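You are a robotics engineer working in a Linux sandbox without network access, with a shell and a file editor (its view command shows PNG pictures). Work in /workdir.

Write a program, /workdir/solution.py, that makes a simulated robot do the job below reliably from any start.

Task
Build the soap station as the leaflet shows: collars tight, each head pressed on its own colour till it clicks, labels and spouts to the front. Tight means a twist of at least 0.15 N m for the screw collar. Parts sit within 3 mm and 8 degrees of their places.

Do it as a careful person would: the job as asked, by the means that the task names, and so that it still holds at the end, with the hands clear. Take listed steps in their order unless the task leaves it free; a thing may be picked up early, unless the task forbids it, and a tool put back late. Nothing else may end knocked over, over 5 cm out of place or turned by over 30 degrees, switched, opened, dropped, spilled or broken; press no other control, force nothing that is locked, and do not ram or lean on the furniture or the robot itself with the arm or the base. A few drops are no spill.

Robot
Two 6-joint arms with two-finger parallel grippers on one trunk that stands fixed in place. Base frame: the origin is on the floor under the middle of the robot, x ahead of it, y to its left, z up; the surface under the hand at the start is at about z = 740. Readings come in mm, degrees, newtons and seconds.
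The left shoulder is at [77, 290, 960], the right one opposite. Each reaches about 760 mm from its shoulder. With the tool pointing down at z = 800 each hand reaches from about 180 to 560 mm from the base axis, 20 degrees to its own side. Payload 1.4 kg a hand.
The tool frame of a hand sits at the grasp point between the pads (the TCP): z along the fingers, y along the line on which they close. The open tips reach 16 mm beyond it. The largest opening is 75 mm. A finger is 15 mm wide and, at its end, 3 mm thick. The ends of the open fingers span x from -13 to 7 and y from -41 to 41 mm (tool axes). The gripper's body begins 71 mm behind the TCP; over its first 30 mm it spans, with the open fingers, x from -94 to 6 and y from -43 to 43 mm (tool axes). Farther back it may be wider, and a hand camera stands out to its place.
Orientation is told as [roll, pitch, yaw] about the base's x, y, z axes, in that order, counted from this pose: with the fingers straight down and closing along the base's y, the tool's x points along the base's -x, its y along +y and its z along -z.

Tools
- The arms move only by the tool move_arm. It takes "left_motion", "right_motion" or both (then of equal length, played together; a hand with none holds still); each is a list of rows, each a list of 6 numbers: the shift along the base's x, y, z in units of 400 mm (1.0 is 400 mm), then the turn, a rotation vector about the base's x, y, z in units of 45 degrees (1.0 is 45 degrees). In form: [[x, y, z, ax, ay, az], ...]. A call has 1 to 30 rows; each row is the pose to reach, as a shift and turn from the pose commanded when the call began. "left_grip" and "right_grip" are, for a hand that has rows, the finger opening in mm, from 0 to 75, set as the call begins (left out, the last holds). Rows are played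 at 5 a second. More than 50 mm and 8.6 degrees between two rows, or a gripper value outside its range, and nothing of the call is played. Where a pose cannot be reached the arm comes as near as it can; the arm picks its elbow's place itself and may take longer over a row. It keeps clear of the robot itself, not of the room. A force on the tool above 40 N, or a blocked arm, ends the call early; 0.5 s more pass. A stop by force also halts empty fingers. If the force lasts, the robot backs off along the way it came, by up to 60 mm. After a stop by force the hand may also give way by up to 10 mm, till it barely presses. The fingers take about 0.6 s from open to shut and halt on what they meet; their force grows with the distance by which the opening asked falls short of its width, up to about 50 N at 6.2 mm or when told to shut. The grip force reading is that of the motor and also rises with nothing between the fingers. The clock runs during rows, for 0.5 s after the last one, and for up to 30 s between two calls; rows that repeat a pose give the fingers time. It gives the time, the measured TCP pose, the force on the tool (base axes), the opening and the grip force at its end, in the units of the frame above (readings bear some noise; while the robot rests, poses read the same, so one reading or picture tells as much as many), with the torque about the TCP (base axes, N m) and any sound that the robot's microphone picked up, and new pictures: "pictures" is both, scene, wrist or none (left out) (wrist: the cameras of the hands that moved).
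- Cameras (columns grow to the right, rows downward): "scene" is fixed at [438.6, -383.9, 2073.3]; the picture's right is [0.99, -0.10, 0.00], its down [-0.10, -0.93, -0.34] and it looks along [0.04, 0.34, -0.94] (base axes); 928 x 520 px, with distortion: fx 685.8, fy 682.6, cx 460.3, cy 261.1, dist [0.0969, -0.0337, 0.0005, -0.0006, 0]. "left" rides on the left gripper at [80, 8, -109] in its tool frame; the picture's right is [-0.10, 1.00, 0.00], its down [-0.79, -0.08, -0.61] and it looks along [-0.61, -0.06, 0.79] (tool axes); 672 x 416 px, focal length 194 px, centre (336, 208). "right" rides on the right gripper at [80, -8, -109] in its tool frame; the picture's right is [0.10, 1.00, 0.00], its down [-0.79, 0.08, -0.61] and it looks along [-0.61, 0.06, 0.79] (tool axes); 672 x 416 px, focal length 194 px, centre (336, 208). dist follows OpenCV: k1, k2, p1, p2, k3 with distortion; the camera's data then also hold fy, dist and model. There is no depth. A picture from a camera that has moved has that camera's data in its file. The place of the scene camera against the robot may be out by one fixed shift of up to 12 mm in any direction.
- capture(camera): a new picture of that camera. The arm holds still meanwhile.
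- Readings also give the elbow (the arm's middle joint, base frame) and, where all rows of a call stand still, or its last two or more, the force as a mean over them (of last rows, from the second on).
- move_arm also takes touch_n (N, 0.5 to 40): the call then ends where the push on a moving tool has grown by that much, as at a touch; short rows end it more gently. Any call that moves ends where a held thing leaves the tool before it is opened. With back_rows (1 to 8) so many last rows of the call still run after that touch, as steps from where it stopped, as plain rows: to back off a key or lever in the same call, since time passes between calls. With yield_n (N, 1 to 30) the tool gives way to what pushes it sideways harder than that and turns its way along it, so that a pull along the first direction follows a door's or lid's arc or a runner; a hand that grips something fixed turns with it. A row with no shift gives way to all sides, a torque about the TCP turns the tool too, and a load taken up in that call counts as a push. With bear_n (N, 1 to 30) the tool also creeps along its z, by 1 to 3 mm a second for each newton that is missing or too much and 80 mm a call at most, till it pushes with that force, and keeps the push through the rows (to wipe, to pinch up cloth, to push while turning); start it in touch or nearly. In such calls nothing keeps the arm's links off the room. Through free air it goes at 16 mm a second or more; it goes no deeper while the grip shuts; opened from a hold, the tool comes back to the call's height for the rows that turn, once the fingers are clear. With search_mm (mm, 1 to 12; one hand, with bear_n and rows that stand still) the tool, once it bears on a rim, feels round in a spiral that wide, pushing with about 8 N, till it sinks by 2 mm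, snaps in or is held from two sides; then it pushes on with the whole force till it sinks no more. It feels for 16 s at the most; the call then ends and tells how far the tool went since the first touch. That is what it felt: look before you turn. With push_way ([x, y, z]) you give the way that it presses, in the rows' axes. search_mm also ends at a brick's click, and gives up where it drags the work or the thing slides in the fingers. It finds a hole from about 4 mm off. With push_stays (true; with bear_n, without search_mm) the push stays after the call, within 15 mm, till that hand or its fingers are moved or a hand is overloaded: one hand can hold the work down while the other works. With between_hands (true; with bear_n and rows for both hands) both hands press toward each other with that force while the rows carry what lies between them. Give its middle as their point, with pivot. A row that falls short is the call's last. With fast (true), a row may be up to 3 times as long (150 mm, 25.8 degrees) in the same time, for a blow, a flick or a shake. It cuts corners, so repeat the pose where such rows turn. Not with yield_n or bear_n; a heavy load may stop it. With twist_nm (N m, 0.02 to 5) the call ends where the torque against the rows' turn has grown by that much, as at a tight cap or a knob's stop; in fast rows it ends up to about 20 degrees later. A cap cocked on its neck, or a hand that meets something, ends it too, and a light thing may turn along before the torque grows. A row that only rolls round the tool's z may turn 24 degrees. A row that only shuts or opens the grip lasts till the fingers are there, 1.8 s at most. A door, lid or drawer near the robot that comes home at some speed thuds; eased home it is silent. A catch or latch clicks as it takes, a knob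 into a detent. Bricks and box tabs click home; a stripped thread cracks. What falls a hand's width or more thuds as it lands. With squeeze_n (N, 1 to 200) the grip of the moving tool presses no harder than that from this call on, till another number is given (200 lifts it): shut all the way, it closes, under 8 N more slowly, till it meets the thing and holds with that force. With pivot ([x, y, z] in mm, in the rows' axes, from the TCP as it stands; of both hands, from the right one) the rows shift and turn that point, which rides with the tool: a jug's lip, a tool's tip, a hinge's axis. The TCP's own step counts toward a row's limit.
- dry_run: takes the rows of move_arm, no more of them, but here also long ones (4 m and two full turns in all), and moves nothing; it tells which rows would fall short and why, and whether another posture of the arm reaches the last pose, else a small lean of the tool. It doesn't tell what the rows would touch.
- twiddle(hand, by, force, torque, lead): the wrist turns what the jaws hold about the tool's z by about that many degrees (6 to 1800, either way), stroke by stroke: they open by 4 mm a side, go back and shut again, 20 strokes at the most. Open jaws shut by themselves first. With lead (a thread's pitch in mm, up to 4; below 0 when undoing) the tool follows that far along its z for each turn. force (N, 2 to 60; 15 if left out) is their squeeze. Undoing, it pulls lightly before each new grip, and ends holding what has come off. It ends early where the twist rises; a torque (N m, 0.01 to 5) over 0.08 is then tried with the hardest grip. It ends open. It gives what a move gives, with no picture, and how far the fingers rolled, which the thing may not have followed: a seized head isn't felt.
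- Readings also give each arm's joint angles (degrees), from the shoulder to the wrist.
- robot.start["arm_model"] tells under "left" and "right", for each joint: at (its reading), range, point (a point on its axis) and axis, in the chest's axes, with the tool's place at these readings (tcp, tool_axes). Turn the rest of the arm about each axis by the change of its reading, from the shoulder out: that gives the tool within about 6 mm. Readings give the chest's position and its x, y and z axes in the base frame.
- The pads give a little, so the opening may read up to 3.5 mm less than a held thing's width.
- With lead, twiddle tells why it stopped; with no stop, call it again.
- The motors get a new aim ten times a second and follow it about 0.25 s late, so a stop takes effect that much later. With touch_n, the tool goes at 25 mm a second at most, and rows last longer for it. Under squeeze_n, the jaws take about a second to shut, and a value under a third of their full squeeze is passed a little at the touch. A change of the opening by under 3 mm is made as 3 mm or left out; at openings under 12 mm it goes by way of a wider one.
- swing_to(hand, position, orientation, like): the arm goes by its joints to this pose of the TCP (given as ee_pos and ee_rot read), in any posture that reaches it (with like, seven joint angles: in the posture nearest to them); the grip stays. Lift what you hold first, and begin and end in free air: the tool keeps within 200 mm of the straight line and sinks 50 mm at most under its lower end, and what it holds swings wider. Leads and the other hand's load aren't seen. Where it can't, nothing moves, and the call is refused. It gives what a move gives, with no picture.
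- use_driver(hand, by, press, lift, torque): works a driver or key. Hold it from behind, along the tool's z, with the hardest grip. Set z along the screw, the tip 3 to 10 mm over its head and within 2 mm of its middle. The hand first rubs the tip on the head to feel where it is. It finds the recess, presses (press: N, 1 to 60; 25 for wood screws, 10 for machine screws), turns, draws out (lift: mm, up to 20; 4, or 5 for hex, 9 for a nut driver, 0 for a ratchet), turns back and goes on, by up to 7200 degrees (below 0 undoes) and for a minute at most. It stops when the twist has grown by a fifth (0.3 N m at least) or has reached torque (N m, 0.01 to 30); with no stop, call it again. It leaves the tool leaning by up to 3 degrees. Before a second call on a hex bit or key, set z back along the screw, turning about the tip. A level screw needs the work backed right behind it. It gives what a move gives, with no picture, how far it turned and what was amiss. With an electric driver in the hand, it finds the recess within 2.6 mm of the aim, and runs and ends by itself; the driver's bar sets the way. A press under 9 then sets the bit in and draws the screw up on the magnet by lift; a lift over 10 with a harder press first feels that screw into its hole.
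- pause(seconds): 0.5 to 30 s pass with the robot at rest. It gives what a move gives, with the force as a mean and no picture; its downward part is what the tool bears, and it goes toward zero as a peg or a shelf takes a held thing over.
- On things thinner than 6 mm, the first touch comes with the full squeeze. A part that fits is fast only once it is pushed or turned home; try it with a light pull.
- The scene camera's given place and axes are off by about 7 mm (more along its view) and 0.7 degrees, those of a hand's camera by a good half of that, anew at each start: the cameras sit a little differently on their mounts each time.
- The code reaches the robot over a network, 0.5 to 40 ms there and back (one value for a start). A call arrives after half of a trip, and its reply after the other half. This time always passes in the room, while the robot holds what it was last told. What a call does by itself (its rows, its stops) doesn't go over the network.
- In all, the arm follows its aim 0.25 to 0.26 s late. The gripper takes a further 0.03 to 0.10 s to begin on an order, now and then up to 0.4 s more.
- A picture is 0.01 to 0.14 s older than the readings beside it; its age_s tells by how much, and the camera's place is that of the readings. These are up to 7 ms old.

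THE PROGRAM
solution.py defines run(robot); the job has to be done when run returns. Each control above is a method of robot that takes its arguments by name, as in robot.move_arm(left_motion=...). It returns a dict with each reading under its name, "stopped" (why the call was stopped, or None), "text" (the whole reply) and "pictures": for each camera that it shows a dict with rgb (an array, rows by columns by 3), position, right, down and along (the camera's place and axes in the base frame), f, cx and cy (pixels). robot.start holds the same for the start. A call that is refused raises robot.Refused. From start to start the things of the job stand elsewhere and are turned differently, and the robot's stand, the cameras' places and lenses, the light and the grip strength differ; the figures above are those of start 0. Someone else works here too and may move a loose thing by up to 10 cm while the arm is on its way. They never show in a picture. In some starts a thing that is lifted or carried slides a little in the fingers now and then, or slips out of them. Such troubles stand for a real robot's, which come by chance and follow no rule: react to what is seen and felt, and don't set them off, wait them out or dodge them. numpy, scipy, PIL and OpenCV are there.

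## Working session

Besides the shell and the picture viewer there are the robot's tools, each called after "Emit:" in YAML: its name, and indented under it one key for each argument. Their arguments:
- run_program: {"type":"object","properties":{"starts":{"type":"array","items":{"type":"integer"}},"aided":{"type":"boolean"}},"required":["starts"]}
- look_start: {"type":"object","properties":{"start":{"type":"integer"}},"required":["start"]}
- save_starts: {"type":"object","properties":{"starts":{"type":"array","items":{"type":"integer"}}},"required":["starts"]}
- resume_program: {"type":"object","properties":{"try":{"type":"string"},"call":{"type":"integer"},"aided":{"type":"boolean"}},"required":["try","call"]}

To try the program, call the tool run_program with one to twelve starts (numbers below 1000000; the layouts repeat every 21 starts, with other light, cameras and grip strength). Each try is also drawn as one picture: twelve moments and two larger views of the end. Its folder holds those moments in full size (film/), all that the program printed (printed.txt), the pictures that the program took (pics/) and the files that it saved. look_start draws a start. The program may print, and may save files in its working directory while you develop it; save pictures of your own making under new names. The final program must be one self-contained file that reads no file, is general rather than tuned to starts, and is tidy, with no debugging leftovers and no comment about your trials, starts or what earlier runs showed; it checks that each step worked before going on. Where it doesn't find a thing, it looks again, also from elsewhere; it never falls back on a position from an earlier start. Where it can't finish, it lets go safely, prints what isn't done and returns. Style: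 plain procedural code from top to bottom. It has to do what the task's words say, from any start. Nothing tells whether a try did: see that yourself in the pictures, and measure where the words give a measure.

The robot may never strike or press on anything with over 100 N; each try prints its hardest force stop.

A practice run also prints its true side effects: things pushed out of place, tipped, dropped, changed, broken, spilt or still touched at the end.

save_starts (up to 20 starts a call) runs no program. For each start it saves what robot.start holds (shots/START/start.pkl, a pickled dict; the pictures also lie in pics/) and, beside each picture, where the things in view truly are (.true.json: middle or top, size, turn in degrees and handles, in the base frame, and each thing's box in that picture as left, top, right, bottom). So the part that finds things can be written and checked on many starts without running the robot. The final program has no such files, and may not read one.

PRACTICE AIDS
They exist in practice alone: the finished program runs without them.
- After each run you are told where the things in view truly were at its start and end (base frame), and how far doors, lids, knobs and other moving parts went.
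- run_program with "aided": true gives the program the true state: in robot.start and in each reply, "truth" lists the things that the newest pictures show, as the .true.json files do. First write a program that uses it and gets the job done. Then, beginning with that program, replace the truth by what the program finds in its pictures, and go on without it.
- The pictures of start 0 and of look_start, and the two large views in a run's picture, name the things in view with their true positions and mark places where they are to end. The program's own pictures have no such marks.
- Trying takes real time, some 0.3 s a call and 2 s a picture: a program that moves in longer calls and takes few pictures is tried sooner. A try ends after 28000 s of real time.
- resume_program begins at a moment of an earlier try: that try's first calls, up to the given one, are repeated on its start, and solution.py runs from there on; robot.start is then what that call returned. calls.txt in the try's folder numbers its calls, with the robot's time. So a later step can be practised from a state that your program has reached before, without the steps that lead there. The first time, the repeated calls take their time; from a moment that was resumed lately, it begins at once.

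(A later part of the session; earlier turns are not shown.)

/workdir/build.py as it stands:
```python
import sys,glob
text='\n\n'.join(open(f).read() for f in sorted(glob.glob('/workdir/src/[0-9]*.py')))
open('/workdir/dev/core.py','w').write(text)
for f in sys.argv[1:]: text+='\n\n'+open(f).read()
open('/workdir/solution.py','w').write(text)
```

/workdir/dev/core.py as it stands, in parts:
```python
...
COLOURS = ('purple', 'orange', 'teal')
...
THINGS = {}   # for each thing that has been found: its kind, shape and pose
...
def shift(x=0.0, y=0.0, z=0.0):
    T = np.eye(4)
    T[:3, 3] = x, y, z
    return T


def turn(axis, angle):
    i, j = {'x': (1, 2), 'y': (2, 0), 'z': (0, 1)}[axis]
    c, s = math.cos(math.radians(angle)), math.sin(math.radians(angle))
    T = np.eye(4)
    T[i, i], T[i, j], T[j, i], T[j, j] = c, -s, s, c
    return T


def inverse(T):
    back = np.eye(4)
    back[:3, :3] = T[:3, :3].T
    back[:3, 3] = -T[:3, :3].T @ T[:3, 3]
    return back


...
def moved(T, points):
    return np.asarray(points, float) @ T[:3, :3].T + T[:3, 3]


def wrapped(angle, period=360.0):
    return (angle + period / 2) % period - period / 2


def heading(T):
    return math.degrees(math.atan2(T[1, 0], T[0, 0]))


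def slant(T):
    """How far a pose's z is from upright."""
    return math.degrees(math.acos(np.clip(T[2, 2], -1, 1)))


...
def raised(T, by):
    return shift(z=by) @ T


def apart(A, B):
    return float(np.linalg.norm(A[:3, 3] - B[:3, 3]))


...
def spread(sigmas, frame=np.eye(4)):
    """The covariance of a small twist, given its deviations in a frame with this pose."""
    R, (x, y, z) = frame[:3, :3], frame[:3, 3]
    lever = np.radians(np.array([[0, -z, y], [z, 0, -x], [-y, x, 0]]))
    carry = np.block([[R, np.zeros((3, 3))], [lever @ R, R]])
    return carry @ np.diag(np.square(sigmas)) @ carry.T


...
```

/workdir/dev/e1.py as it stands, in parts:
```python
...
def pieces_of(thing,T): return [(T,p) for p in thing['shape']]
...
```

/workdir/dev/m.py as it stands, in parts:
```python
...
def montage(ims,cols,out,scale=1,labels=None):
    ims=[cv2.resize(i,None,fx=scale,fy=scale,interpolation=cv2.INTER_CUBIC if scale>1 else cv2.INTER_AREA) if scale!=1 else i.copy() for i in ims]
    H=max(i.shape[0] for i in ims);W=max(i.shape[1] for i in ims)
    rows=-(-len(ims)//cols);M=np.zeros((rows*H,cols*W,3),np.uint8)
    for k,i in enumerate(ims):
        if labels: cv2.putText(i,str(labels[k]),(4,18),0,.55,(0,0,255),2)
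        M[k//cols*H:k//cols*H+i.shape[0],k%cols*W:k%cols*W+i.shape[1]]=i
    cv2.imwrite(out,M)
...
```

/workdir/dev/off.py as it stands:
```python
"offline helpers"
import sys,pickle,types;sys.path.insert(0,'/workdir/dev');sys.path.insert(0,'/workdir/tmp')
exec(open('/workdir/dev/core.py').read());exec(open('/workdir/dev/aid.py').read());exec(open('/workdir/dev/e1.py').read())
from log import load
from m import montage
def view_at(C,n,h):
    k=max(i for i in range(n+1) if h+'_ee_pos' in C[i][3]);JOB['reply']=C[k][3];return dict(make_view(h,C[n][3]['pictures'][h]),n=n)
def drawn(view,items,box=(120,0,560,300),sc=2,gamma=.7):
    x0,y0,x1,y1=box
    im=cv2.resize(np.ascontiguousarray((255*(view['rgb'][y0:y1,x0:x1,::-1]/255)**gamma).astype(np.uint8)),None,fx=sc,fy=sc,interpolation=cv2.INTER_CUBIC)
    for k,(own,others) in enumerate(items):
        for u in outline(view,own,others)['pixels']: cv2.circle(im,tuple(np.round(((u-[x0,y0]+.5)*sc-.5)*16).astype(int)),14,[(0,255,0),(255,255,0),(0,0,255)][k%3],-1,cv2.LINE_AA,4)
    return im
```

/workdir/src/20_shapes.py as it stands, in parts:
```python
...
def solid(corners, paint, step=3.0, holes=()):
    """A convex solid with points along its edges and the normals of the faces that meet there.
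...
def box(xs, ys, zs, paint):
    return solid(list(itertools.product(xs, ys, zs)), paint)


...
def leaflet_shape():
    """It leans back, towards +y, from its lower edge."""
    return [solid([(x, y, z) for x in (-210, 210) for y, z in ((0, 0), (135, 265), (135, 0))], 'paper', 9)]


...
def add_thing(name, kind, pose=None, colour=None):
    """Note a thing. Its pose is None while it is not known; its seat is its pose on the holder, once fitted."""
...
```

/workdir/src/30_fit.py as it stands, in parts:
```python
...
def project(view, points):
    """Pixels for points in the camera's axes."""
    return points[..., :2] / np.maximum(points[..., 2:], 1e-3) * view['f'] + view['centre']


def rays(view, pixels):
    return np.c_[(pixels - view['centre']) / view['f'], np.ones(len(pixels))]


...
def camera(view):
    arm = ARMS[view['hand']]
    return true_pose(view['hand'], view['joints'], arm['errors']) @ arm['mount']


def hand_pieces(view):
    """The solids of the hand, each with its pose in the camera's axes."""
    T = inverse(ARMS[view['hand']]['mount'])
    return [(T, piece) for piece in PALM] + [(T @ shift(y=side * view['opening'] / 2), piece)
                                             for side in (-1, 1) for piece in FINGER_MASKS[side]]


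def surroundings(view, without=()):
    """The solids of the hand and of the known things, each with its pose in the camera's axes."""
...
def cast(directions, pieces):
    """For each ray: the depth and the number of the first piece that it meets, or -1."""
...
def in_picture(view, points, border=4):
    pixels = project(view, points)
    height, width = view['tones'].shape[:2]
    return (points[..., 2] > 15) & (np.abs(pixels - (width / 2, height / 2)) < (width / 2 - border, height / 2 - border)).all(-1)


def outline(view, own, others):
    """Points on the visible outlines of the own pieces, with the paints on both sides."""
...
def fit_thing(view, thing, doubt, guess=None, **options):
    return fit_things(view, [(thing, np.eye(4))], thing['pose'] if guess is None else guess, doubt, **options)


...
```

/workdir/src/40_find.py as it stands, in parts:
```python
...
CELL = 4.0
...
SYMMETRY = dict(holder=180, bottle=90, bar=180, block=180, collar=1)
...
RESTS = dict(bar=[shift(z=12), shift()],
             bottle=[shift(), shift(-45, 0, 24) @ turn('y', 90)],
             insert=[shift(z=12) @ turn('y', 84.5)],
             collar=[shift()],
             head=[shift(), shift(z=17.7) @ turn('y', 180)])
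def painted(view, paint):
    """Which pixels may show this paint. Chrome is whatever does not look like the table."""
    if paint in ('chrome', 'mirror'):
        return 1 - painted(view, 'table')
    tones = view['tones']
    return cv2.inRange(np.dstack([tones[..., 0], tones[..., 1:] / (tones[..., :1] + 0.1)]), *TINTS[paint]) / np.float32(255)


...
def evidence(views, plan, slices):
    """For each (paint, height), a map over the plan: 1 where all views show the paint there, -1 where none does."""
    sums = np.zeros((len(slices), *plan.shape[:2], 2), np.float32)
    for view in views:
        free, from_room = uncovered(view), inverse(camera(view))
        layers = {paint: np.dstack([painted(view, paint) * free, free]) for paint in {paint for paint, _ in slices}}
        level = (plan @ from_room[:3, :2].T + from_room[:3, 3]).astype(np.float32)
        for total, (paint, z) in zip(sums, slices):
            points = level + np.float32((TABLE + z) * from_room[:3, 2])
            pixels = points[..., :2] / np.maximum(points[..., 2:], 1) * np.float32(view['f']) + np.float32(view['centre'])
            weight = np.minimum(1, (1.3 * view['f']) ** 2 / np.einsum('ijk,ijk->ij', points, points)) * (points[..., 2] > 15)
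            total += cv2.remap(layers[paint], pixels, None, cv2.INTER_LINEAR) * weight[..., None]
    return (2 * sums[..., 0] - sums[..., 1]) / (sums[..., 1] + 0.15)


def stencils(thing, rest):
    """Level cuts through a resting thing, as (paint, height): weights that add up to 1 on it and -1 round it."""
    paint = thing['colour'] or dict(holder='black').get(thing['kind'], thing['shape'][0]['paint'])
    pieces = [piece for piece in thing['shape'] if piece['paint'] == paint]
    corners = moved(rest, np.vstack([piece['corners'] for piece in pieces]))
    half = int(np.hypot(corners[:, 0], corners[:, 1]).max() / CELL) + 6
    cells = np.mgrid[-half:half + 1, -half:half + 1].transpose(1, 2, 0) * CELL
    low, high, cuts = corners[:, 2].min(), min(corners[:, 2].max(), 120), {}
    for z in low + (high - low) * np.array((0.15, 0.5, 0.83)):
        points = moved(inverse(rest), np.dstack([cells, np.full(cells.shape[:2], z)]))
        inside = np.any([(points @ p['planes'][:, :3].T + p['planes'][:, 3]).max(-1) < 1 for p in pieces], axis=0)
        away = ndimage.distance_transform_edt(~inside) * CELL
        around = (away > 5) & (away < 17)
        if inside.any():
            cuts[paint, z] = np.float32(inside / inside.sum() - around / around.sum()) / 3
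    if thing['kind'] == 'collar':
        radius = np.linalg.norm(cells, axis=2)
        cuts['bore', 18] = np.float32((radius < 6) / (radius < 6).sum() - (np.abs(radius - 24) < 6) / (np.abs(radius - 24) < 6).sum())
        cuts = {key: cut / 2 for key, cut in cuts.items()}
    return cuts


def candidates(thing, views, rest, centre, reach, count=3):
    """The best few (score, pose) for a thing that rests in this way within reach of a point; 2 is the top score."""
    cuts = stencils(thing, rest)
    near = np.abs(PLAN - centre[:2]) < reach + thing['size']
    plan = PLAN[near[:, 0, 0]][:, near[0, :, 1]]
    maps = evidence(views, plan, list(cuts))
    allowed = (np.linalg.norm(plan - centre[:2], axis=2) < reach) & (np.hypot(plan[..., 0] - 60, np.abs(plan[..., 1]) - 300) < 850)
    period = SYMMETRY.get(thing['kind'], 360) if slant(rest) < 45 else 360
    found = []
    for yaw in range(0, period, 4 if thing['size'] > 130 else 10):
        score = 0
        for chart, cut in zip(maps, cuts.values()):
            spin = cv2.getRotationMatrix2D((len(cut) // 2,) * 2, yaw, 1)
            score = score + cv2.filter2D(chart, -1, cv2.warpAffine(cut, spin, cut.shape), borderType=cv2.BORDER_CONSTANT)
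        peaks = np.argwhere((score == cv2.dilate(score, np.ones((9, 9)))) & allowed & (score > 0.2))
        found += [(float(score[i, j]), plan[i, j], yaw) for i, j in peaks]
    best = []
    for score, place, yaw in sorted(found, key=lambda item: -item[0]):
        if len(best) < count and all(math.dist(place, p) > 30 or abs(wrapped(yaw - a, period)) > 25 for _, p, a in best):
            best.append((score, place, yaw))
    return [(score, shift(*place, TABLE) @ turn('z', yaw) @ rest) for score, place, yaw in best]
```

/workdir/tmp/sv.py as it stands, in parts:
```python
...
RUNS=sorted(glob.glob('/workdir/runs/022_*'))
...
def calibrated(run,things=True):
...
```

View /workdir/tmp/a.png

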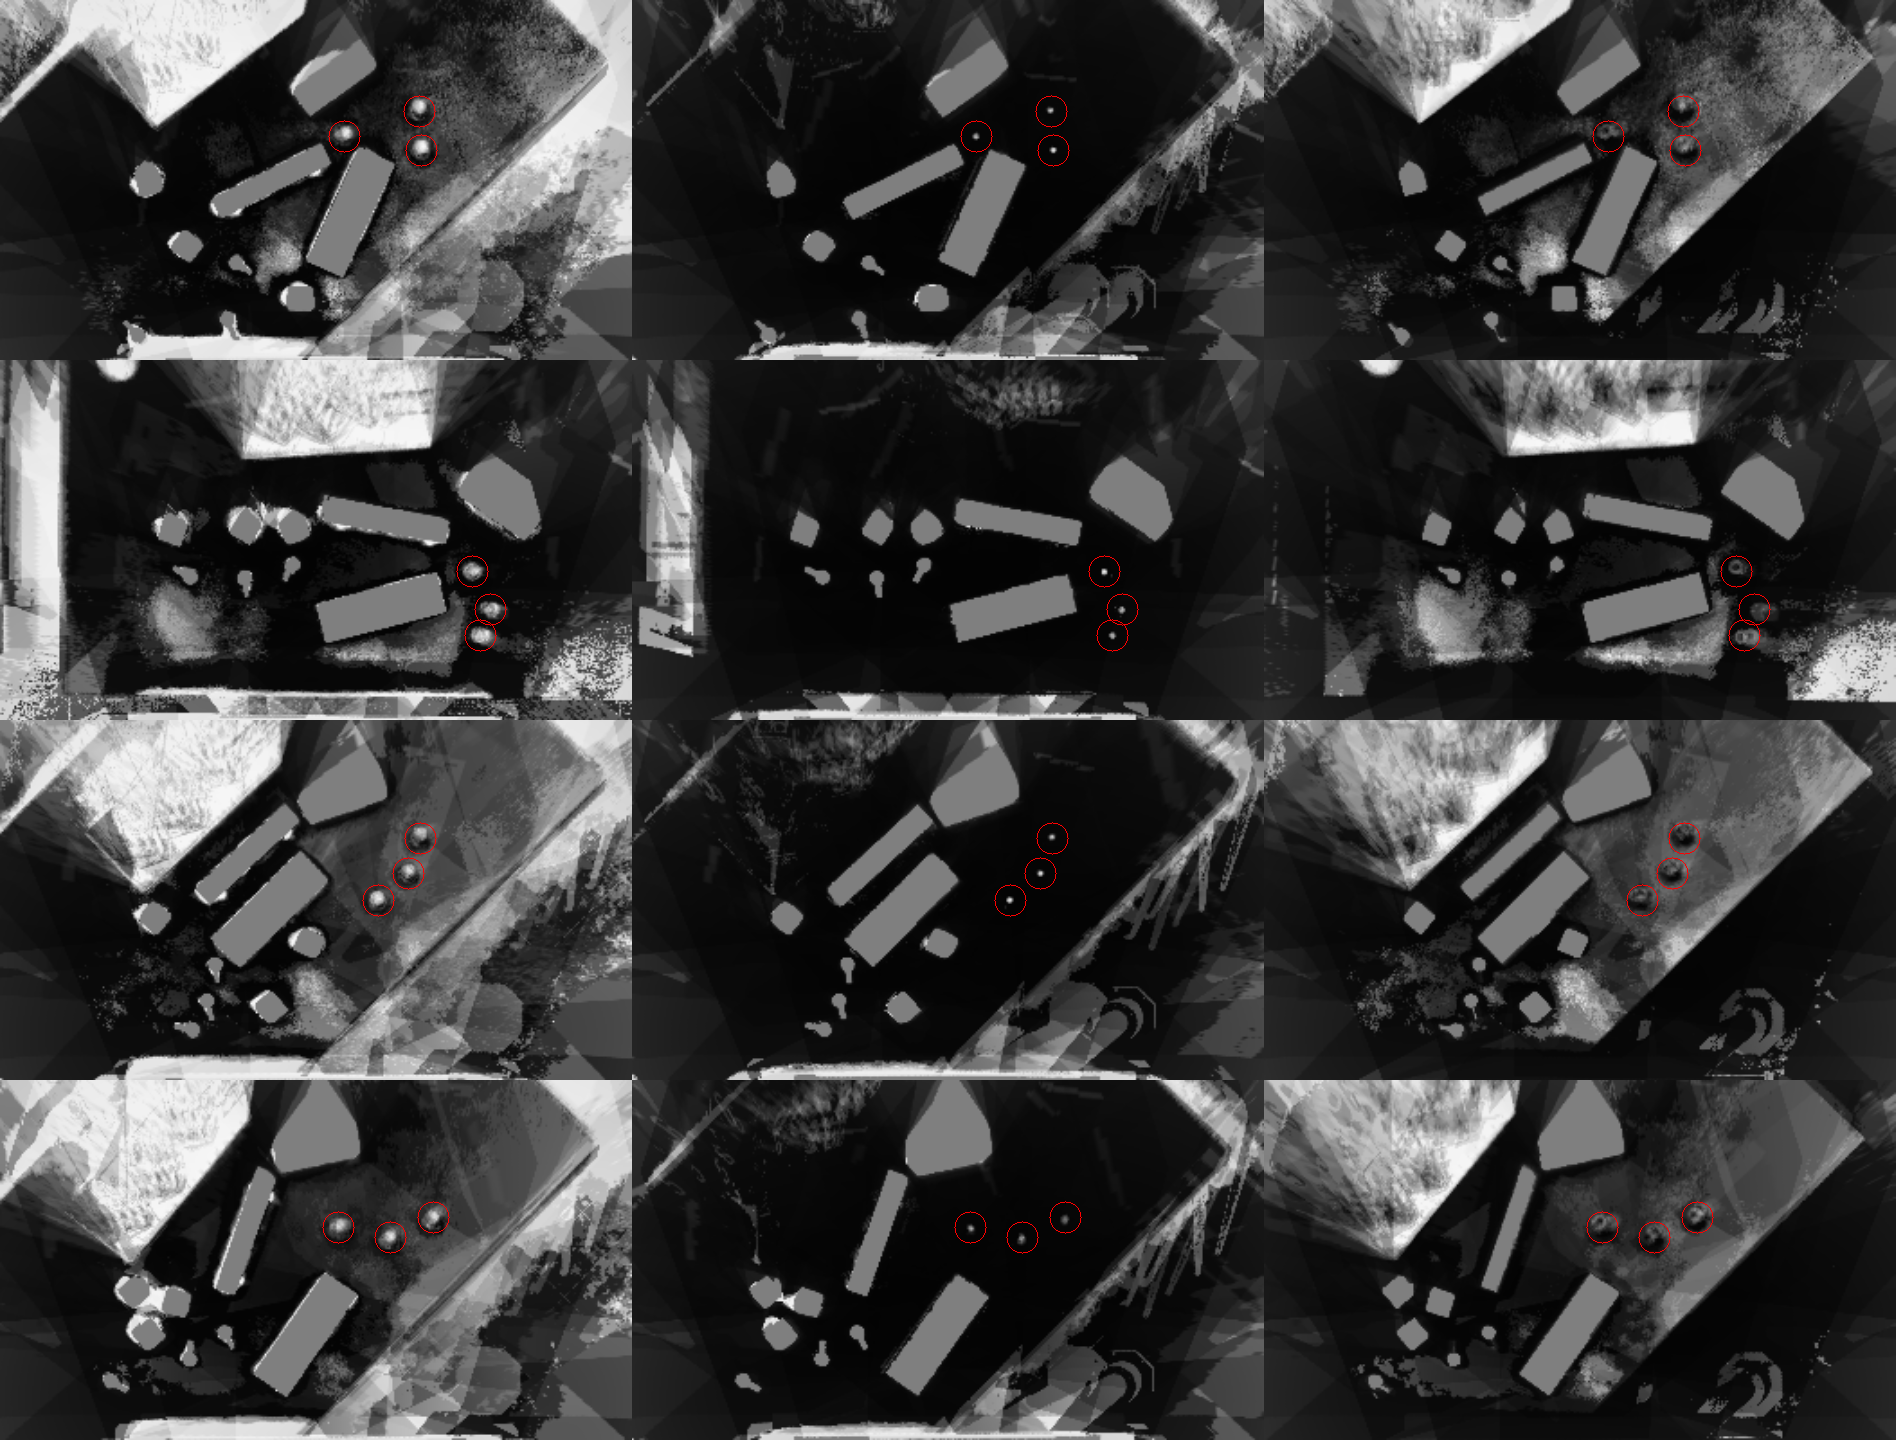

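```bash
cd /workdir && python - <<'EOF'
s=open('src/20_shapes.py').read()
s=s.replace("""    return [solid([(x, y, z) for x in (-210, 210) for y, z in ((0, 0), (135, 265), (135, 0))], 'paper', 9)]
""","""    return [box((-210, 210), (0, 30), (0, 3), 'paper'),
            solid([(x, y, z) for x in (-210, 210) for y, z in ((0, 0), (135, 265), (135, 0))], 'label', 9)]
""")
open('src/20_shapes.py','w').write(s)
s=open('src/40_find.py').read()
s=s.replace("a map over the plan: 1 where all views show the paint there, -1 where none does.","a map over the plan with the share of the views that show the paint there.")
s=s.replace("return (2 * sums[..., 0] - sums[..., 1]) / (sums[..., 1] + 0.15)","return sums[..., 0] / (sums[..., 1] + 0.15)")
s=s.replace("2 is the top score","1 is the top score").replace("(score > 0.2)","(score > 0.1)")
s+='''

def clearest(views, thing, pose, count):
    """The views that show most of a thing's outline at this pose."""
    def length(view):
        T = inverse(camera(view)) @ pose
        if not in_picture(view, T[:3, 3], -40):
            return 0
        return outline(view, [(T, piece) for piece in thing['shape']], hand_pieces(view))['weights'].sum()
    return [view for seen, view in sorted(zip(map(length, views), views), key=lambda item: -item[0])[:count] if seen > 8]


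def refined(views, thing, pose, doubt):
    """Fit a thing that rests on the table to several views. Gives its pose and the share of its outline found."""
    found, length = 0.0, 1e-6
    for number, view in enumerate(views + views[:1]):
        result = fit_thing(view, thing, doubt, pose, slide=0 if number else 9, sway=(0.2, 1))
        pose, doubt = result['pose'], result['doubt'] + on_table(pose, 0.5, 0.5)
        found, length = found + result['share'] * result['length'], length + result['length']
    return pose, found / length


def on_table(pose, place, yaw):
    """The doubt about a thing that can only shift and turn on the table."""
    return spread((0.05, 0.05, yaw, place, place, 0.3), inverse(pose) @ shift(*pose[:3, 3]))


def tally(views, thing, pose, paints):
    """How many pixels would show these paints of a thing at this pose, and how many of them do."""
    due = seen = 0
    for view in views:
        T = inverse(camera(view)) @ pose
        corners = moved(T, np.vstack([piece['corners'] for piece in thing['shape'] if piece['paint'] in paints]))
        pixels = project(view, corners[in_picture(view, corners, -60)])
        if len(pixels):
            low, high = np.clip([pixels.min(0), pixels.max(0) + 1], 0, view['tones'].shape[1::-1]).astype(int)
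            step = max(1, round(math.sqrt(np.prod(high - low) / 900)))
            rows, columns = np.mgrid[low[1]:high[1]:step, low[0]:high[0]:step].reshape(2, -1)
            own = [(T, piece) for piece in thing['shape']]
            hit = cast(rays(view, np.c_[columns, rows]), own + surroundings(view, [thing['name']]))[1]
            for number, (_, piece) in enumerate(own):
                if piece['paint'] in paints and (hit == number).any():
                    due += step ** 2 * (hit == number).sum()
                    seen += step ** 2 * painted(view, piece['paint'])[rows, columns][hit == number].sum()
    return due, seen
'''
open('src/40_find.py','w').write(s)
EOF
python build.py && cat > tmp/d3.py <<'EOF'
exec(open('/workdir/tmp/sv.py').read())
ims=[]
for run in RUNS[int(sys.argv[1])::2]:
    views,T=calibrated(run,False);t0=time.time();out=run[-7:]
    for name,kind,col in [('leaflet','leaflet',None),('block','block',None),('bar','bar',None)]+[(c+' '+k,k,c) for k in('bottle','head') for c in COLOURS]+[('collar','collar',None)]:
        th=add_thing(name,kind,None,col)
        cs=candidates(th,views,RESTS.get(kind,[shift()])[0],np.array([450,0]),900,5 if kind=='collar' else 3)
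        if kind=='leaflet':
            th['pose']=cs[0][1];out+=' leaflet '+str([(round(s,2),P[:2,3].round().tolist(),round(heading(P))) for s,P in cs])
            v=views[2];ims.append(drawn(v,[(pieces_of(th,inverse(camera(v))@th['pose']),hand_pieces(v))],(0,0,672,416),1));continue
        tr=[p for n,(k,c,p) in T.items() if k==kind]
        def err(P):
            p=min(tr,key=lambda p:apart(p,P));return f"{apart(p,P):.0f}{wrapped(heading(P)-heading(p),SYMMETRY.get(kind,360)):+.0f}"
        rs=[refined(clearest(views,th,P,3),th,P,on_table(P,6,12)) for s,P in cs]
        out+=f"\n   {name[:1]}{kind[:4]}:"+', '.join(f'{s:.2f}@{err(P)}>{q:.2f}@{err(Q)}' for (s,P),(Q,q) in zip(cs,rs))
        th['pose']=max(zip(cs,rs),key=lambda a:a[0][0]*a[1][1])[1][0]
        if kind=='bottle':
            p=min(tr,key=lambda p:apart(p,th['pose']))
            out+='  label '+' '.join('%d/%d'%tally(views,th,p@turn('z',a),['label'])[::-1] for a in (0,90,180,270))
        if kind=='bar': add_thing('rest','rest',raised(th['pose'],-12))
        if kind=='block':
            for i in (1,2,3): add_thing(f'insert {i}','insert',T[f'insert {i}'][2])
    h=THINGS['holder'];out+='\n  front '+' '.join('%d/%d'%tally(views,h,h['pose']@turn('z',a),COLOURS)[::-1] for a in (0,180))
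    print(out,round(time.time()-t0,1))
montage(ims,3,f'tmp/m{sys.argv[1]}.png',.9)
EOF
export OMP_NUM_THREADS=1 OPENBLAS_NUM_THREADS=1; (python tmp/d3.py 0 > tmp/o0.txt 2>&1 & python tmp/d3.py 1 > tmp/o1.txt 2>&1; wait); cat tmp/o0.txt; grep -v 'head\|bar\|bloc' tmp/o1.txt
```

```text
start42 leaflet [(0.4, [776.0, 192.0], -52), (0.4, [796.0, 212.0], 128), (0.28, [884.0, 228.0], -92)]
   bbloc:0.35@7-6>0.81@4+1, 0.26@21+22>0.22@6+13, 0.25@67+86>0.12@70+89
   bbar:0.74@2-0>0.59@4+0, 0.33@68+12>0.07@68+10, 0.31@43-12>0.06@48-8
   pbott:0.44@5-0>0.58@2+0, 0.43@3+40>0.27@4-27, 0.13@134+36>0.04@121+34  label 1243/1327 16/1737 19/73 0/1180
   obott:0.42@8-15>0.70@4-1, 0.40@8+15>0.71@5-0, 0.40@8+45>0.25@4+43  label 2007/2476 0/0 0/869 0/4879
   tbott:0.43@1-4>0.57@4-0, 0.42@1+26>0.57@4+0, 0.42@1-34>0.28@2-23  label 2968/3522 120/1499 34/639 11/1339
   phead:0.72@2+5>0.77@4-0, 0.68@2+35>0.47@4+27, 0.67@2-145>0.41@4-155
   ohead:0.52@1+10>0.67@5+0, 0.49@1+70>0.38@5+62, 0.48@1+160>0.38@5+163
   thead:0.67@7-4>0.55@5+1, 0.62@7-44>0.23@3-43, 0.61@5-134>0.25@6-119
   ccoll:0.51@1-0>0.63@3+0, 0.44@661-0>0.09@659-0, 0.44@1-0>0.61@3-0, 0.42@1-0>0.69@3+0, 0.41@577-0>0.06@570-0
  front 2658/4691 0/2375 7.9
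Traceback (most recent call last):
  File "/workdir/tmp/d3.py", line 16, in <module>
    th['pose']=max(zip(cs,rs),key=lambda a:a[0][0]*a[1][1])[1][0]
               ~~~^^^^^^^^^^^^^^^^^^^^^^^^^^^^^^^^^^^^^^^^^
ValueError: max() iterable argument is empty
start44 leaflet [(0.37, [792.0, 56.0], -80), (0.37, [820.0, 60.0], 100), (0.26, [236.0, -276.0], -88)]
   pbott:0.47@3-6>0.51@7-0, 0.45@3+24>0.51@8-0, 0.45@3-36>0.53@7-1  label 21/27 0/0 150/2663 3/2801
   obott:0.42@6+10>0.44@5-0, 0.41@9-40>0.29@4-31, 0.13@40+14>0.11@46-20  label 166/200 11/1736 1/2094 0/0
   tbott:0.48@7+18>0.40@8-1, 0.48@3-22>0.56@5-1, 0.13@138+14>0.05@135+15  label 170/186 177/1083 19/3869 10/83
   ccoll:0.65@2-0>0.62@1-0, 0.63@2-0>0.63@2-0, 0.59@1-0>0.67@1+0, 0.39@393-0>0.10@393-0, 0.37@189-0>0.10@193+0
  front 0/0 0/4812 8.1
start47 leaflet [(0.4, [780.0, 84.0], -88), (0.4, [808.0, 84.0], 92), (0.27, [808.0, 132.0], 88)]
   pbott:0.35@5-11>0.85@8-0, 0.35@5+29>0.42@20+25, 0.12@150-22>0.06@141-14  label 3813/4255 9/12 0/0 12/3705
   obott:0.47@5+5>0.58@5+0, 0.45@5-25>0.59@3+0, 0.43@5+35>0.43@3+1  label 763/1445 0/1841 1/366 0/3271
   tbott:0.42@6-2>0.66@4-0, 0.41@6+38>0.36@2-36, 0.13@169+9>0.01@162+16  label 1226/1408 0/0 27/272 0/3464
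   ccoll:0.74@3-0>0.72@1-0, 0.71@3-0>0.67@2+0, 0.66@2-0>0.63@2+0, 0.48@324-0>0.10@330+0, 0.45@272-0>0.09@272+0
  front 3332/5918 0/0 7.7
start51 leaflet [(0.42, [752.0, -48.0], 92), (0.42, [724.0, -48.0], -88), (0.29, [888.0, -112.0], -88)]
   pbott:0.43@2+19>0.31@7+32, 0.42@2-21>0.66@2-0, 0.15@80-41>0.11@69-44  label 1628/2010 0/1 8/3800 10/5257
   obott:0.46@2-1>0.75@6-0, 0.44@3-31>0.67@5-0, 0.44@3+29>0.56@5-0  label 2/3 0/186 126/3244 0/3680
   tbott:0.41@1-20>0.63@6-2, 0.41@5+30>0.46@6-1, 0.11@107-41>0.05@97-44  label 2567/3136 7/7 79/214 184/4234
   ccoll:0.60@1+0>0.51@2-0, 0.50@3+0>0.58@2-0, 0.47@1+0>0.67@2+0, 0.43@204+0>0.11@212-0, 0.42@790+0>0.10@791+0
  front 482/1406 0/229 7.5
start58 leaflet [(0.6, [624.0, 672.0], 0), (0.6, [624.0, 700.0], 180), (0.59, [424.0, 672.0], 0)]
   pbott:0.32@3-16>0.36@9-16, 0.31@3+44>0.36@7-25, 0.31@3+14>0.59@3+0  label 4135/5146 120/1611 0/0 278/862
   obott:0.45@1-14>0.52@4+0, 0.44@6+26>0.53@5+1, 0.11@119+31>0.05@119+34  label 222/261 0/1454 8/2114 38/2271
   tbott:0.44@2-19>0.48@2+0, 0.44@2+31>0.47@4+2, 0.14@266+21>0.06@272+11  label 1567/2076 0/0 231/3211 14/5212
   ccoll:0.67@3+0>0.68@2+0, 0.65@2+0>0.73@2-0, 0.50@2+0>0.75@3-0, 0.37@169+0>0.12@167+0, 0.36@228+0>0.23@239+0
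  front 990/2158 0/0 7.5
start60 leaflet [(0.38, [704.0, 216.0], -44), (0.38, [724.0, 236.0], 136), (0.31, [760.0, 208.0], 140)]
   pbott:0.49@0+9>0.60@4+0, 0.48@0-41>0.28@1+37, 0.13@151-41>0.06@163-41  label 544/586 50/2134 2/1369 1/893
   obott:0.38@3+19>0.65@4+0, 0.36@3-11>0.65@4+0, 0.36@3-41>0.19@4-39  label 3533/4389 31/829 17/94 0/2404
   tbott:0.42@4-16>0.59@3-0, 0.40@4+14>0.60@4-0, 0.40@4+44>0.20@3+43  label 2366/2770 21/132 50/1978 130/3220
   ccoll:0.51@665+0>0.09@664+0, 0.50@3+0>0.65@2-0, 0.43@404+0>0.17@408-0, 0.42@428+0>0.03@426-0, 0.41@566+0>0.07@566-0
  front 2163/3575 0/224 7.5
```

```bash
cd /workdir && python - <<'EOF'
s=open('src/40_find.py').read()
a=s.index('def stencils');b=s.index('def candidates')
s=s[:a]+'''def stencils(thing, rest):
    """Level cuts through a resting thing, as (paint, height): weights that add up to 1 on it and -1 round it."""
    paint = thing['colour'] or ('black' if thing['kind'] == 'holder' else thing['shape'][0]['paint'])
    pieces = [piece for piece in thing['shape'] if piece['paint'] == paint]
    corners = moved(rest, np.vstack([piece['corners'] for piece in pieces]))
    half = int(np.hypot(corners[:, 0], corners[:, 1]).max() / CELL) + 6
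    x, y = np.mgrid[-half:half + 1, -half:half + 1] * CELL
    cuts = {}
    for z in corners[:, 2].min() + np.ptp(corners[:, 2]) * np.array((0.15, 0.5, 0.83)):
        points = moved(inverse(rest), np.dstack([x, y, np.full(x.shape, z)]))
        inside = np.any([(points @ p['planes'][:, :3].T + p['planes'][:, 3]).max(-1) < 1 for p in pieces], axis=0)
        away = ndimage.distance_transform_edt(~inside) * CELL
        cuts[paint, z] = inside, (away > 5) & (away < 17)
    if thing['kind'] == 'collar' and slant(rest) < 45:
        cuts = {(paint, z): cuts[paint, z], ('bore', 18): (np.hypot(x, y) < 5, np.abs(np.hypot(x, y) - 18) < 6)}
    if thing['kind'] == 'leaflet':
        front, ends = (np.abs(x) < 210) & (np.abs(y + 20) < 16), (np.abs(np.abs(x) - 225) < 10) & (np.abs(y) < 16)
        cuts = {(paint, 2): (inside, front | ends), ('table', 2): (front | ends, inside)}
    return {key: np.float32(on / on.sum() - off / off.sum()) for key, (on, off) in cuts.items() if on.any()}


'''+s[b:]
s=s.replace('''        score = 0
        for chart, cut in zip(maps, cuts.values()):
            spin = cv2.getRotationMatrix2D((len(cut) // 2,) * 2, yaw, 1)
            score = score + cv2.filter2D(chart, -1, cv2.warpAffine(cut, spin, cut.shape), borderType=cv2.BORDER_CONSTANT)
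''','''        score = 1
        for chart, cut in zip(maps, cuts.values()):
            turned = cv2.warpAffine(cut, cv2.getRotationMatrix2D((len(cut) // 2,) * 2, yaw, 1), cut.shape)
            score = score * np.maximum(cv2.filter2D(chart, -1, turned), 0.02) ** (1 / len(cuts))
''')
open('src/40_find.py','w').write(s)
s=open('tmp/d3.py').read()
s=s.replace("""f"{apart(p,P):.0f}{wrapped""","""f"{(P-p)[:3,3].round().astype(int) if apart(p,P)<30 else 'X'}{wrapped""")
s=s.replace("        rs=[","        if not cs: print(run,name,'NONE');continue\n        rs=[").replace("{s:.2f}@{err(P)}>","{s:.2f}>")
open('tmp/d3.py','w').write(s)
EOF
python build.py; export OMP_NUM_THREADS=1 OPENBLAS_NUM_THREADS=1; (python tmp/d3.py 0 > tmp/o0.txt 2>&1 & python tmp/d3.py 1 > tmp/o1.txt 2>&1; wait); head -23 tmp/o0.txt; cat tmp/o0.txt tmp/o1.txt | grep 'start\|coll\|NONE\|rror'
```

```text
start42 leaflet [(0.71, [776.0, 192.0], -52), (0.35, [752.0, 216.0], -64), (0.35, [716.0, 284.0], -64)]
   bbloc:0.34>0.81@[1 4 1]+1, 0.26>0.22@[-4 -3  2]+13, 0.25>0.12@X+89
   bbar:0.74>0.59@[ 1 -3 -2]+0, 0.43>0.23@X-27, 0.38>0.21@X-27
   pbott:0.43>0.58@[ 0  0 -2]+0, 0.42>0.27@[-2 -2 -2]-27, 0.10>0.05@X+8  label 1243/1327 16/1737 19/73 0/1180
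   obott:0.42>0.70@[ 2  1 -3]-1, 0.40>0.71@[ 1  0 -5]-0, 0.40>0.25@[-3  1  0]+43  label 2007/2476 0/0 0/869 0/4879
   tbott:0.42>0.57@[ 0  0 -4]-0, 0.41>0.57@[ 0  0 -4]+0, 0.41>0.28@[-1 -2 -1]-23  label 2968/3522 120/1499 34/639 11/1339
   phead:0.72>0.77@[ 1 -3 -1]-0, 0.67>0.47@[ 1 -3 -1]+27, 0.66>0.41@[ 1 -3 -3]-155
   ohead:0.51>0.67@[ 0 -5 -2]+0, 0.47>0.38@[ 0 -5 -2]+62, 0.46>0.38@[ 0 -5 -1]+163
   thead:0.67>0.55@[-3 -3 -2]+1, 0.60>0.25@[-4 -4 -3]-119, 0.60>0.23@[-2 -3 -1]-43
   ccoll:0.66>0.63@[2 1 0]+0, 0.57>0.69@[2 2 0]+0, 0.55>0.61@[-1  3  1]-0, 0.41>0.20@X+0, 0.32>0.25@X+0
  front 2658/4691 0/2375 7.4
start45 leaflet [(0.55, [756.0, -124.0], -84), (0.45, [768.0, -176.0], -76), (0.38, [756.0, -76.0], -92)]
   bbloc:0.33>0.73@[ 0 -2  0]-0, 0.27>0.07@X-84, 0.26>0.67@[ 0 -2  0]-0
   bbar:0.80>0.67@[ 2  0 -1]-0, 0.33>0.47@X-0, 0.32>0.06@X-13
   pbott:0.34>0.46@[ 5 -3 -6]-0, 0.33>0.55@[ 5 -3 -5]+0, 0.12>0.06@X-19  label 3795/3978 38/1897 0/0 107/603
   obott:0.46>0.59@[ 2 -5 -1]-1, 0.44>0.55@[3 1 0]-1  label 0/1 60/286 41/3882 0/2668
   tbott:0.48>0.43@[ 0  0 -4]-1, 0.46>0.19@[ 4 -2 -2]-22, 0.46>0.49@[ 0  0 -5]-1  label 1/1 31/569 58/1787 0/1636
   phead:0.71>0.63@[ 3 -2 -5]-1, 0.66>0.58@[ 2 -2 -4]-1, 0.64>0.29@[ 2 -2 -4]+94
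   ohead:0.63>0.62@[ 3 -1 -4]-0, 0.57>0.27@[ 3 -1 -4]+117, 0.57>0.28@[ 3 -1 -4]-61
   thead:0.72>0.64@[ 2  0 -2]-0, 0.67>0.32@[ 2  0 -2]-135, 0.66>0.33@[ 2  0 -2]-166
   ccoll:0.75>0.66@[-1  0 -1]-0, 0.71>0.59@[ 0 -1  0]-0, 0.69>0.63@[0 0 0]-0, 0.38>0.10@X-0, 0.30>0.10@X+0
  front 0/24 0/3582 7.6
start49 leaflet [(0.7, [772.0, 40.0], -96), (0.54, [772.0, -4.0], -88), (0.43, [788.0, 100.0], -104)]
start42 leaflet [(0.71, [776.0, 192.0], -52), (0.35, [752.0, 216.0], -64), (0.35, [716.0, 284.0], -64)]
   ccoll:0.66>0.63@[2 1 0]+0, 0.57>0.69@[2 2 0]+0, 0.55>0.61@[-1  3  1]-0, 0.41>0.20@X+0, 0.32>0.25@X+0
start45 leaflet [(0.55, [756.0, -124.0], -84), (0.45, [768.0, -176.0], -76), (0.38, [756.0, -76.0], -92)]
   ccoll:0.75>0.66@[-1  0 -1]-0, 0.71>0.59@[ 0 -1  0]-0, 0.69>0.63@[0 0 0]-0, 0.38>0.10@X-0, 0.30>0.10@X+0
start49 leaflet [(0.7, [772.0, 40.0], -96), (0.54, [772.0, -4.0], -88), (0.43, [788.0, 100.0], -104)]
   ccoll:0.64>0.63@[4 1 1]+0, 0.63>0.57@[2 4 0]-0, 0.52>0.62@[ 4  5 -1]+0, 0.30>0.15@X-0, 0.28>0.13@X-0
start56 leaflet [(0.83, [784.0, 228.0], -100), (0.57, [796.0, 276.0], -108), (0.5, [780.0, 192.0], -92)]
   ccoll:0.81>0.71@[-1  0  0]+0, 0.79>0.61@[0 2 0]+0, 0.71>0.56@[ 0 -1  0]+0, 0.35>0.09@X-0, 0.33>0.08@X+0
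start59 leaflet [(0.77, [784.0, 172.0], -84), (0.53, [784.0, 208.0], -92), (0.48, [792.0, 132.0], -76)]
   ccoll:0.77>0.73@[ 1  1 -1]-0, 0.76>0.68@[2 3 0]-0, 0.63>0.63@[1 1 0]+0, 0.41>0.07@X-0, 0.38>0.11@X+0
start61 leaflet [(0.74, [688.0, 276.0], -40), (0.54, [736.0, 240.0], -32), (0.43, [660.0, 300.0], -48)]
   ccoll:0.54>0.10@X-0, 0.50>0.55@[-2  2  3]+0, 0.48>0.20@X-0, 0.44>0.49@[-4  4 -5]-0, 0.38>0.69@[-3 -1  0]-0
start44 leaflet [(0.71, [792.0, 52.0], -80), (0.47, [804.0, -4.0], -72), (0.42, [208.0, 680.0], -88)]
   ccoll:0.69>0.63@[-2 -1  1]-0, 0.69>0.62@[ 0  1 -1]-0, 0.64>0.67@[-1 -1  1]+0, 0.41>0.07@X+0, 0.36>0.07@X+0
start47 leaflet [(0.74, [776.0, 92.0], -88), (0.53, [784.0, 56.0], -80), (0.49, [780.0, 148.0], -96)]
   ccoll:0.77>0.67@[ 1 -1  0]+0, 0.77>0.72@[1 0 1]-0, 0.71>0.63@[ 2  1 -1]+0, 0.39>0.19@X+0, 0.36>0.26@X-0
start51 leaflet [(0.75, [724.0, -48.0], -88), (0.56, [728.0, -80.0], -80), (0.43, [164.0, -680.0], -92)]
   ccoll:0.63>0.51@[-1  0  1]-0, 0.61>0.58@[-2  0  0]-0, 0.54>0.67@[-2  0  0]+0, 0.40>0.08@X-0, 0.33>0.09@X-0
start58 leaflet [(0.63, [696.0, -272.0], -92), (0.45, [700.0, -216.0], -100), (0.41, [628.0, 680.0], 0)]
   ccoll:0.73>0.68@[1 1 2]+0, 0.69>0.73@[ 0 -2  1]-0, 0.56>0.75@[ 2 -1  0]-0, 0.39>0.23@X+0, 0.31>0.13@X-0
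start60 leaflet [(0.66, [708.0, 212.0], -44), (0.55, [740.0, 184.0], -40), (0.51, [680.0, 240.0], -52)]
   ccoll:0.60>0.65@[0 1 2]-0, 0.45>0.60@[2 3 0]-0, 0.44>0.27@X+0, 0.42>0.65@[ 3  3 -1]+0, 0.41>0.15@X-0
```

```bash
cd /workdir && for r in 010 011 012 013 014 016 017 020 021; do echo "#### $r"; awk '/^def plan0/{f=1} f&&/^def (run|[a-z_]+)\(/&&!/plan0/{g=1} g' runs/${r}_start4/solution.py | tail -42; done | cut -c1-230
```

```text
#### 010
#### 011
def run(robot):
    robot=Log(robot);load_state(robot,'s4b')
    thing=THINGS['bar'];hand,grip,goal=plan0(thing,raised(THINGS['holder']['pose'],BAR_SEAT))
    take0(thing,hand,grip,50);goal=hover0(thing,hand,goal)
    for up in(30,22,15,10):
        T=raised(goal@ARMS[hand]['grasp'],up);glide(hand,T,4);say(f'down {up}',hand,T)
    release0(thing,hand,grip,goal)
    thing=THINGS['insert 1'];hand,grip,goal=plan0(thing,THINGS['holder']['pose']@shift(PITCH,0,FLOOR+NECK_TOP))
    take0(thing,hand,grip,30);save_state('s4c');print('calls',robot.n)
#### 012
def nudge(hand,T,**o):
    r=_nudge(hand,T,**o);say('  nudge',hand,T);return r
def run(robot):
    robot=Log(robot);load_state(robot,'s4b');H=THINGS['holder']['pose']
    for c in COLOURS: t=THINGS[c+' bottle'];t['seat']=inverse(H)@t['pose']
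    thing=THINGS['bar'];hand,grip,goal=plan0(thing,raised(H,BAR_SEAT));arm=ARMS[hand];seat=inverse(H)@goal
    take(hand,thing,grip);say('taken',hand)
    doubt=spread((.3,.3,.5,2,2,1.5));S=H
    for off in (-40,40):
        T=raised(S@seat@shift(y=off)@arm['grasp'],42)
        (travel if off<0 else glide)(hand,T);say('hover',hand,T)
        v=look(hand);see_held(v);r=fit_things(v,station(),S,doubt);S,doubt=r['pose'],r['doubt']
        for c in COLOURS:
            t=THINGS[c+' bottle'];fit_thing(v,t,spread((.3,.3,1,1,1,.1)),S@t['seat'],sway=(0,0))
    T=S@seat@arm['grasp'];glide(hand,raised(T,42));descend(hand,raised(T,31))
    for up in(26,21,16,11,6): nudge(hand,raised(T,up))
    if -shortfall(hand,T)[5]>15: return
    play(hand,[],grip=release_opening(grip),rest=3);say('open',hand,T)
    arm.update(held=None,grasp=None);thing.update(hand=None,pose=goal)
    glide(hand,raised(T,70));v=look(hand);r=fit_things(v,station(),S,doubt);r=fit_thing(v,thing,spread((1,2,1,2,2,4)),r['pose']@seat,sway=(0,0))
    thing['seat']=seat
    thing=THINGS['insert 1'];hand,grip,goal=plan0(thing,H@shift(PITCH,0,FLOOR+NECK_TOP));arm=ARMS[hand];seat=inverse(H)@goal
    take(hand,thing,grip);say('taken',hand)
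    doubt=spread((.3,.3,.5,2,2,1.5));S=H
    for up in (104,45):
        T=raised(S@seat@arm['grasp'],up)
        (travel if up>100 else glide)(hand,T);say('hover',hand,T)
        v=look(hand);see_held(v);r=fit_things(v,station(),S,doubt);S,doubt=r['pose'],r['doubt']
        t=THINGS['teal bottle'];r=fit_thing(v,t,spread((.3,.3,1,1,1,.1)),S@t['seat'],sway=(0,0))
        top=(inverse(S)@r['pose']@shift(z=NECK_TOP))[:3,3];seat[:2,3]=top[:2];print(top)
        if up>100: T=raised(S@seat@arm['grasp'],up);glide(hand,T)
    T=S@seat@arm['grasp'];descend(hand,raised(T,32))
    for up in(27,22,17,10,3,-2): nudge(hand,raised(T,up))
    save_state('s4d');print('calls',robot.n)
#### 013
def run(robot):
    robot=Log(robot);load_state(robot,'s4d');H=THINGS['holder']['pose'];hand='right';arm=ARMS[hand]
    thing=THINGS['insert 1'];thing.update(hand=None,pose=tool(hand)@inverse(arm['grasp']));thing['seat']=H@np.eye(4);thing['seat']=shift(75.6,-.8,130);thing['pose']=H@thing['seat']
    play(hand,[],grip=26,rest=3);arm.update(held=None,grasp=None)
    T=raised(tool(hand),60);glide(hand,T)
    def watch(tag,T,n=4):
        out=[-shortfall(hand,T)[3:]]
        for k in range(n): JOB['reply']=robot.pause(seconds=.5);out.append(-shortfall(hand,T)[3:])
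        print(tag,*out,flush=True)
    watch('up',T)
    for hand,T in(('right',aim((520,-330,860),-10,20)),('left',aim((560,150,900),-80,20))):
        if hand=='left': travel('right',aim((260,-500,980),-20))
        travel(hand,T);watch('travel',T)
        for speed in (12,5):
            glide(hand,raised(T,-36),speed);watch(f'down {speed}',raised(T,-36))
            glide(hand,T,speed);watch(f'up {speed}',T)
        for k in(3,6,9): nudge(hand,raised(T,-k));watch('nudge',raised(T,-k),2)
    print('calls',robot.n)
#### 014
def nudge(hand,T,**o):
    r=_nudge(hand,T,**o);say('  nudge',hand,T);return r
def run(robot):
    robot=Log(robot);load_state(robot,'s4d');H=THINGS['holder']['pose'];hand='right';arm=ARMS[hand]
    thing=THINGS['insert 1'];thing.update(hand=None);thing['seat']=shift(75.3,-.5,130);thing['pose']=H@thing['seat']
    play(hand,[],grip=26,rest=3);arm.update(held=None,grasp=None)
    T=raised(tool(hand),60);glide(hand,T)
    thing=THINGS['collar 2'];hand,grip,goal=plan0(thing,H@shift(PITCH,0,125));arm=ARMS[hand];seat=inverse(H)@goal;seat[2,3]=0
    take(hand,thing,grip);say('taken',hand)
    doubt=spread((.3,.3,.5,2,2,1.5));S=H
    T=raised(S@seat@arm['grasp'],180);travel(hand,T)
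    v=look(hand);see_held(v,spread((.2,.5,.2,.3,.2,.3),arm['grasp']));r=fit_things(v,station(),S,doubt);S,doubt=r['pose'],r['doubt']
    t=THINGS['insert 1'];r=fit_thing(v,t,spread((.3,.3,1,1,1,.1)),S@t['seat'],sway=(0,0))
    top=(inverse(S)@r['pose']@shift(z=18))[:3,3];seat[:2,3]=top[:2];print(top)
    T=S@seat@arm['grasp'];descend(hand,raised(T,150))
    for up in range(147,110,-3):
        nudge(hand,raised(T,up))
        if shortfall(hand,raised(T,up))[5]<-4.5: break
    v=look(hand);r=fit_things(v,station(),S,doubt);see_held(v,spread((1,1,1,1,1,1)))
    arm['axis']=S@seat;arm['up']=up
    save_state('s4e');print('calls',robot.n)
#### 016
def run(robot):
    robot=Log(robot);load_state(robot,'s4e');hand='right';arm=ARMS[hand];T=arm['axis']@arm['grasp']
    nudge(hand,raised(T,138));say('back',hand,T)
    play(hand,[],grip=45,rest=5);say('open',hand,T)
    look(hand)
    save_state('s4g');print('calls',robot.n)
#### 017
def run(robot):
    robot=Log(robot);load_state(robot,'s4g');hand='right';arm=ARMS[hand];A=arm['axis'];thing=THINGS[arm['held']]
    arm.update(held=None,grasp=None);thing.update(hand=None,pose=raised(A,124))
    az=as_polar(hand,A)[0];P=A[:3,3]
    def at(yaw,z): return upright(shift(*P),TABLE+z)@grip_at((0,0,0),az+yaw,0,0,33,0,4.5)['pose']
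    for yaw in range(-130,140,10): print(yaw,round(leeway(hand,at(yaw,124))),end='; ')
    print()
    glide(hand,raised(at(-100,124),15));play(hand,[raised(at(y,124),15) for y in range(-100,91,10)])
    v=look(hand);r=fit_thing(v,thing,spread((.5,.5,.1,2,2,2)))
    z=124
    for stroke in range(4):
        descend(hand,at(90,z),6) if stroke==0 else None;say('at',hand,at(90,z))
        play(hand,[],grip=0,rest=6,squeeze_n=40);say('shut',hand,at(90,z))
        for yaw in range(60,-91,-30):
            z-=.25
            s=play(hand,[at(yaw+k,z) for k in(22.5,15,7.5,0)],twist_nm=.3);say(f'yaw {yaw}',hand,at(yaw,124))
            if s: break
        play(hand,[],grip=45,rest=4);v=look(hand);r=fit_thing(v,thing,spread((.5,.5,.1,1,1,5)))
        if s: break
        play(hand,[at(y,z) for y in range(-90,91,10)])
    save_state('s4h');print('calls',robot.n)
#### 020
def nudge(hand,T,**o):
    r=_nudge(hand,T,**o);say('  nudge',hand,T);return r
def run(robot):
    robot=Log(robot);load_state(robot,'s4h');hand='right';arm=ARMS[hand];H=THINGS['holder']['pose'];thing=THINGS['collar 2']
    arm['command']=read_pose(hand);arm['trim']=np.zeros(6)
    play(hand,[],grip=45,rest=4);glide(hand,raised(tool(hand),45))
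    thing['seat']=shift(75.3,-.5,118);thing['pose']=H@thing['seat']
    thing=THINGS['teal head'];hand,grip,goal=plan0(thing,H@shift(PITCH,0,150));arm=ARMS[hand];seat=inverse(H)@goal;seat[2,3]=0
    SQUEEZE['head']=50
    take(hand,thing,grip);say('taken',hand)
    doubt=spread((.3,.3,.5,2,2,1.5));S=H
    T=raised(S@seat@arm['grasp'],195);travel(hand,T)
    v=look(hand);see_held(v,spread((.2,.5,.2,.3,.2,.3),arm['grasp']));r=fit_things(v,station(),S,doubt);S,doubt=r['pose'],r['doubt']
    t=THINGS['insert 1'];c=THINGS['collar 2'];r=fit_things(v,[(t,np.eye(4)),(c,shift(z=-12))],S@t['seat'],spread((.3,.3,1,1,1,.1)),sway=(0,0))
    top=(inverse(S)@r['pose']@shift(z=32))[:3,3];seat[:2,3]=top[:2];print(top)
    T=S@seat@arm['grasp'];descend(hand,raised(T,165));arm['axis']=S@seat
    save_state('s4j');print('calls',robot.n)
    for up in range(162,130,-2):
        nudge(hand,raised(T,up))
        if JOB['reply'][hand+'_contact_force'][2]>30: break
    v=look(hand);r=fit_things(v,station(),S,doubt);see_held(v,spread((1,1,1,1,1,1)))
#### 021
def nudge(hand,T,**o):
    r=_nudge(hand,T,**o);say('  nudge',hand,T);return r
def run(robot):
    robot=Log(robot);load_state(robot,'s4j');hand='left';arm=ARMS[hand]
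    T=arm['axis']@arm['grasp']
    for up in range(161,100,-4):
        print(up,end='')
        if nudge(hand,raised(T,up)) or JOB['reply'][hand+'_contact_force'][2]>35: break
    look(hand)
    for up in(135,150,155,158,161,164,167,170): print(up,end='');nudge(hand,raised(T,up))
    look(hand)
```

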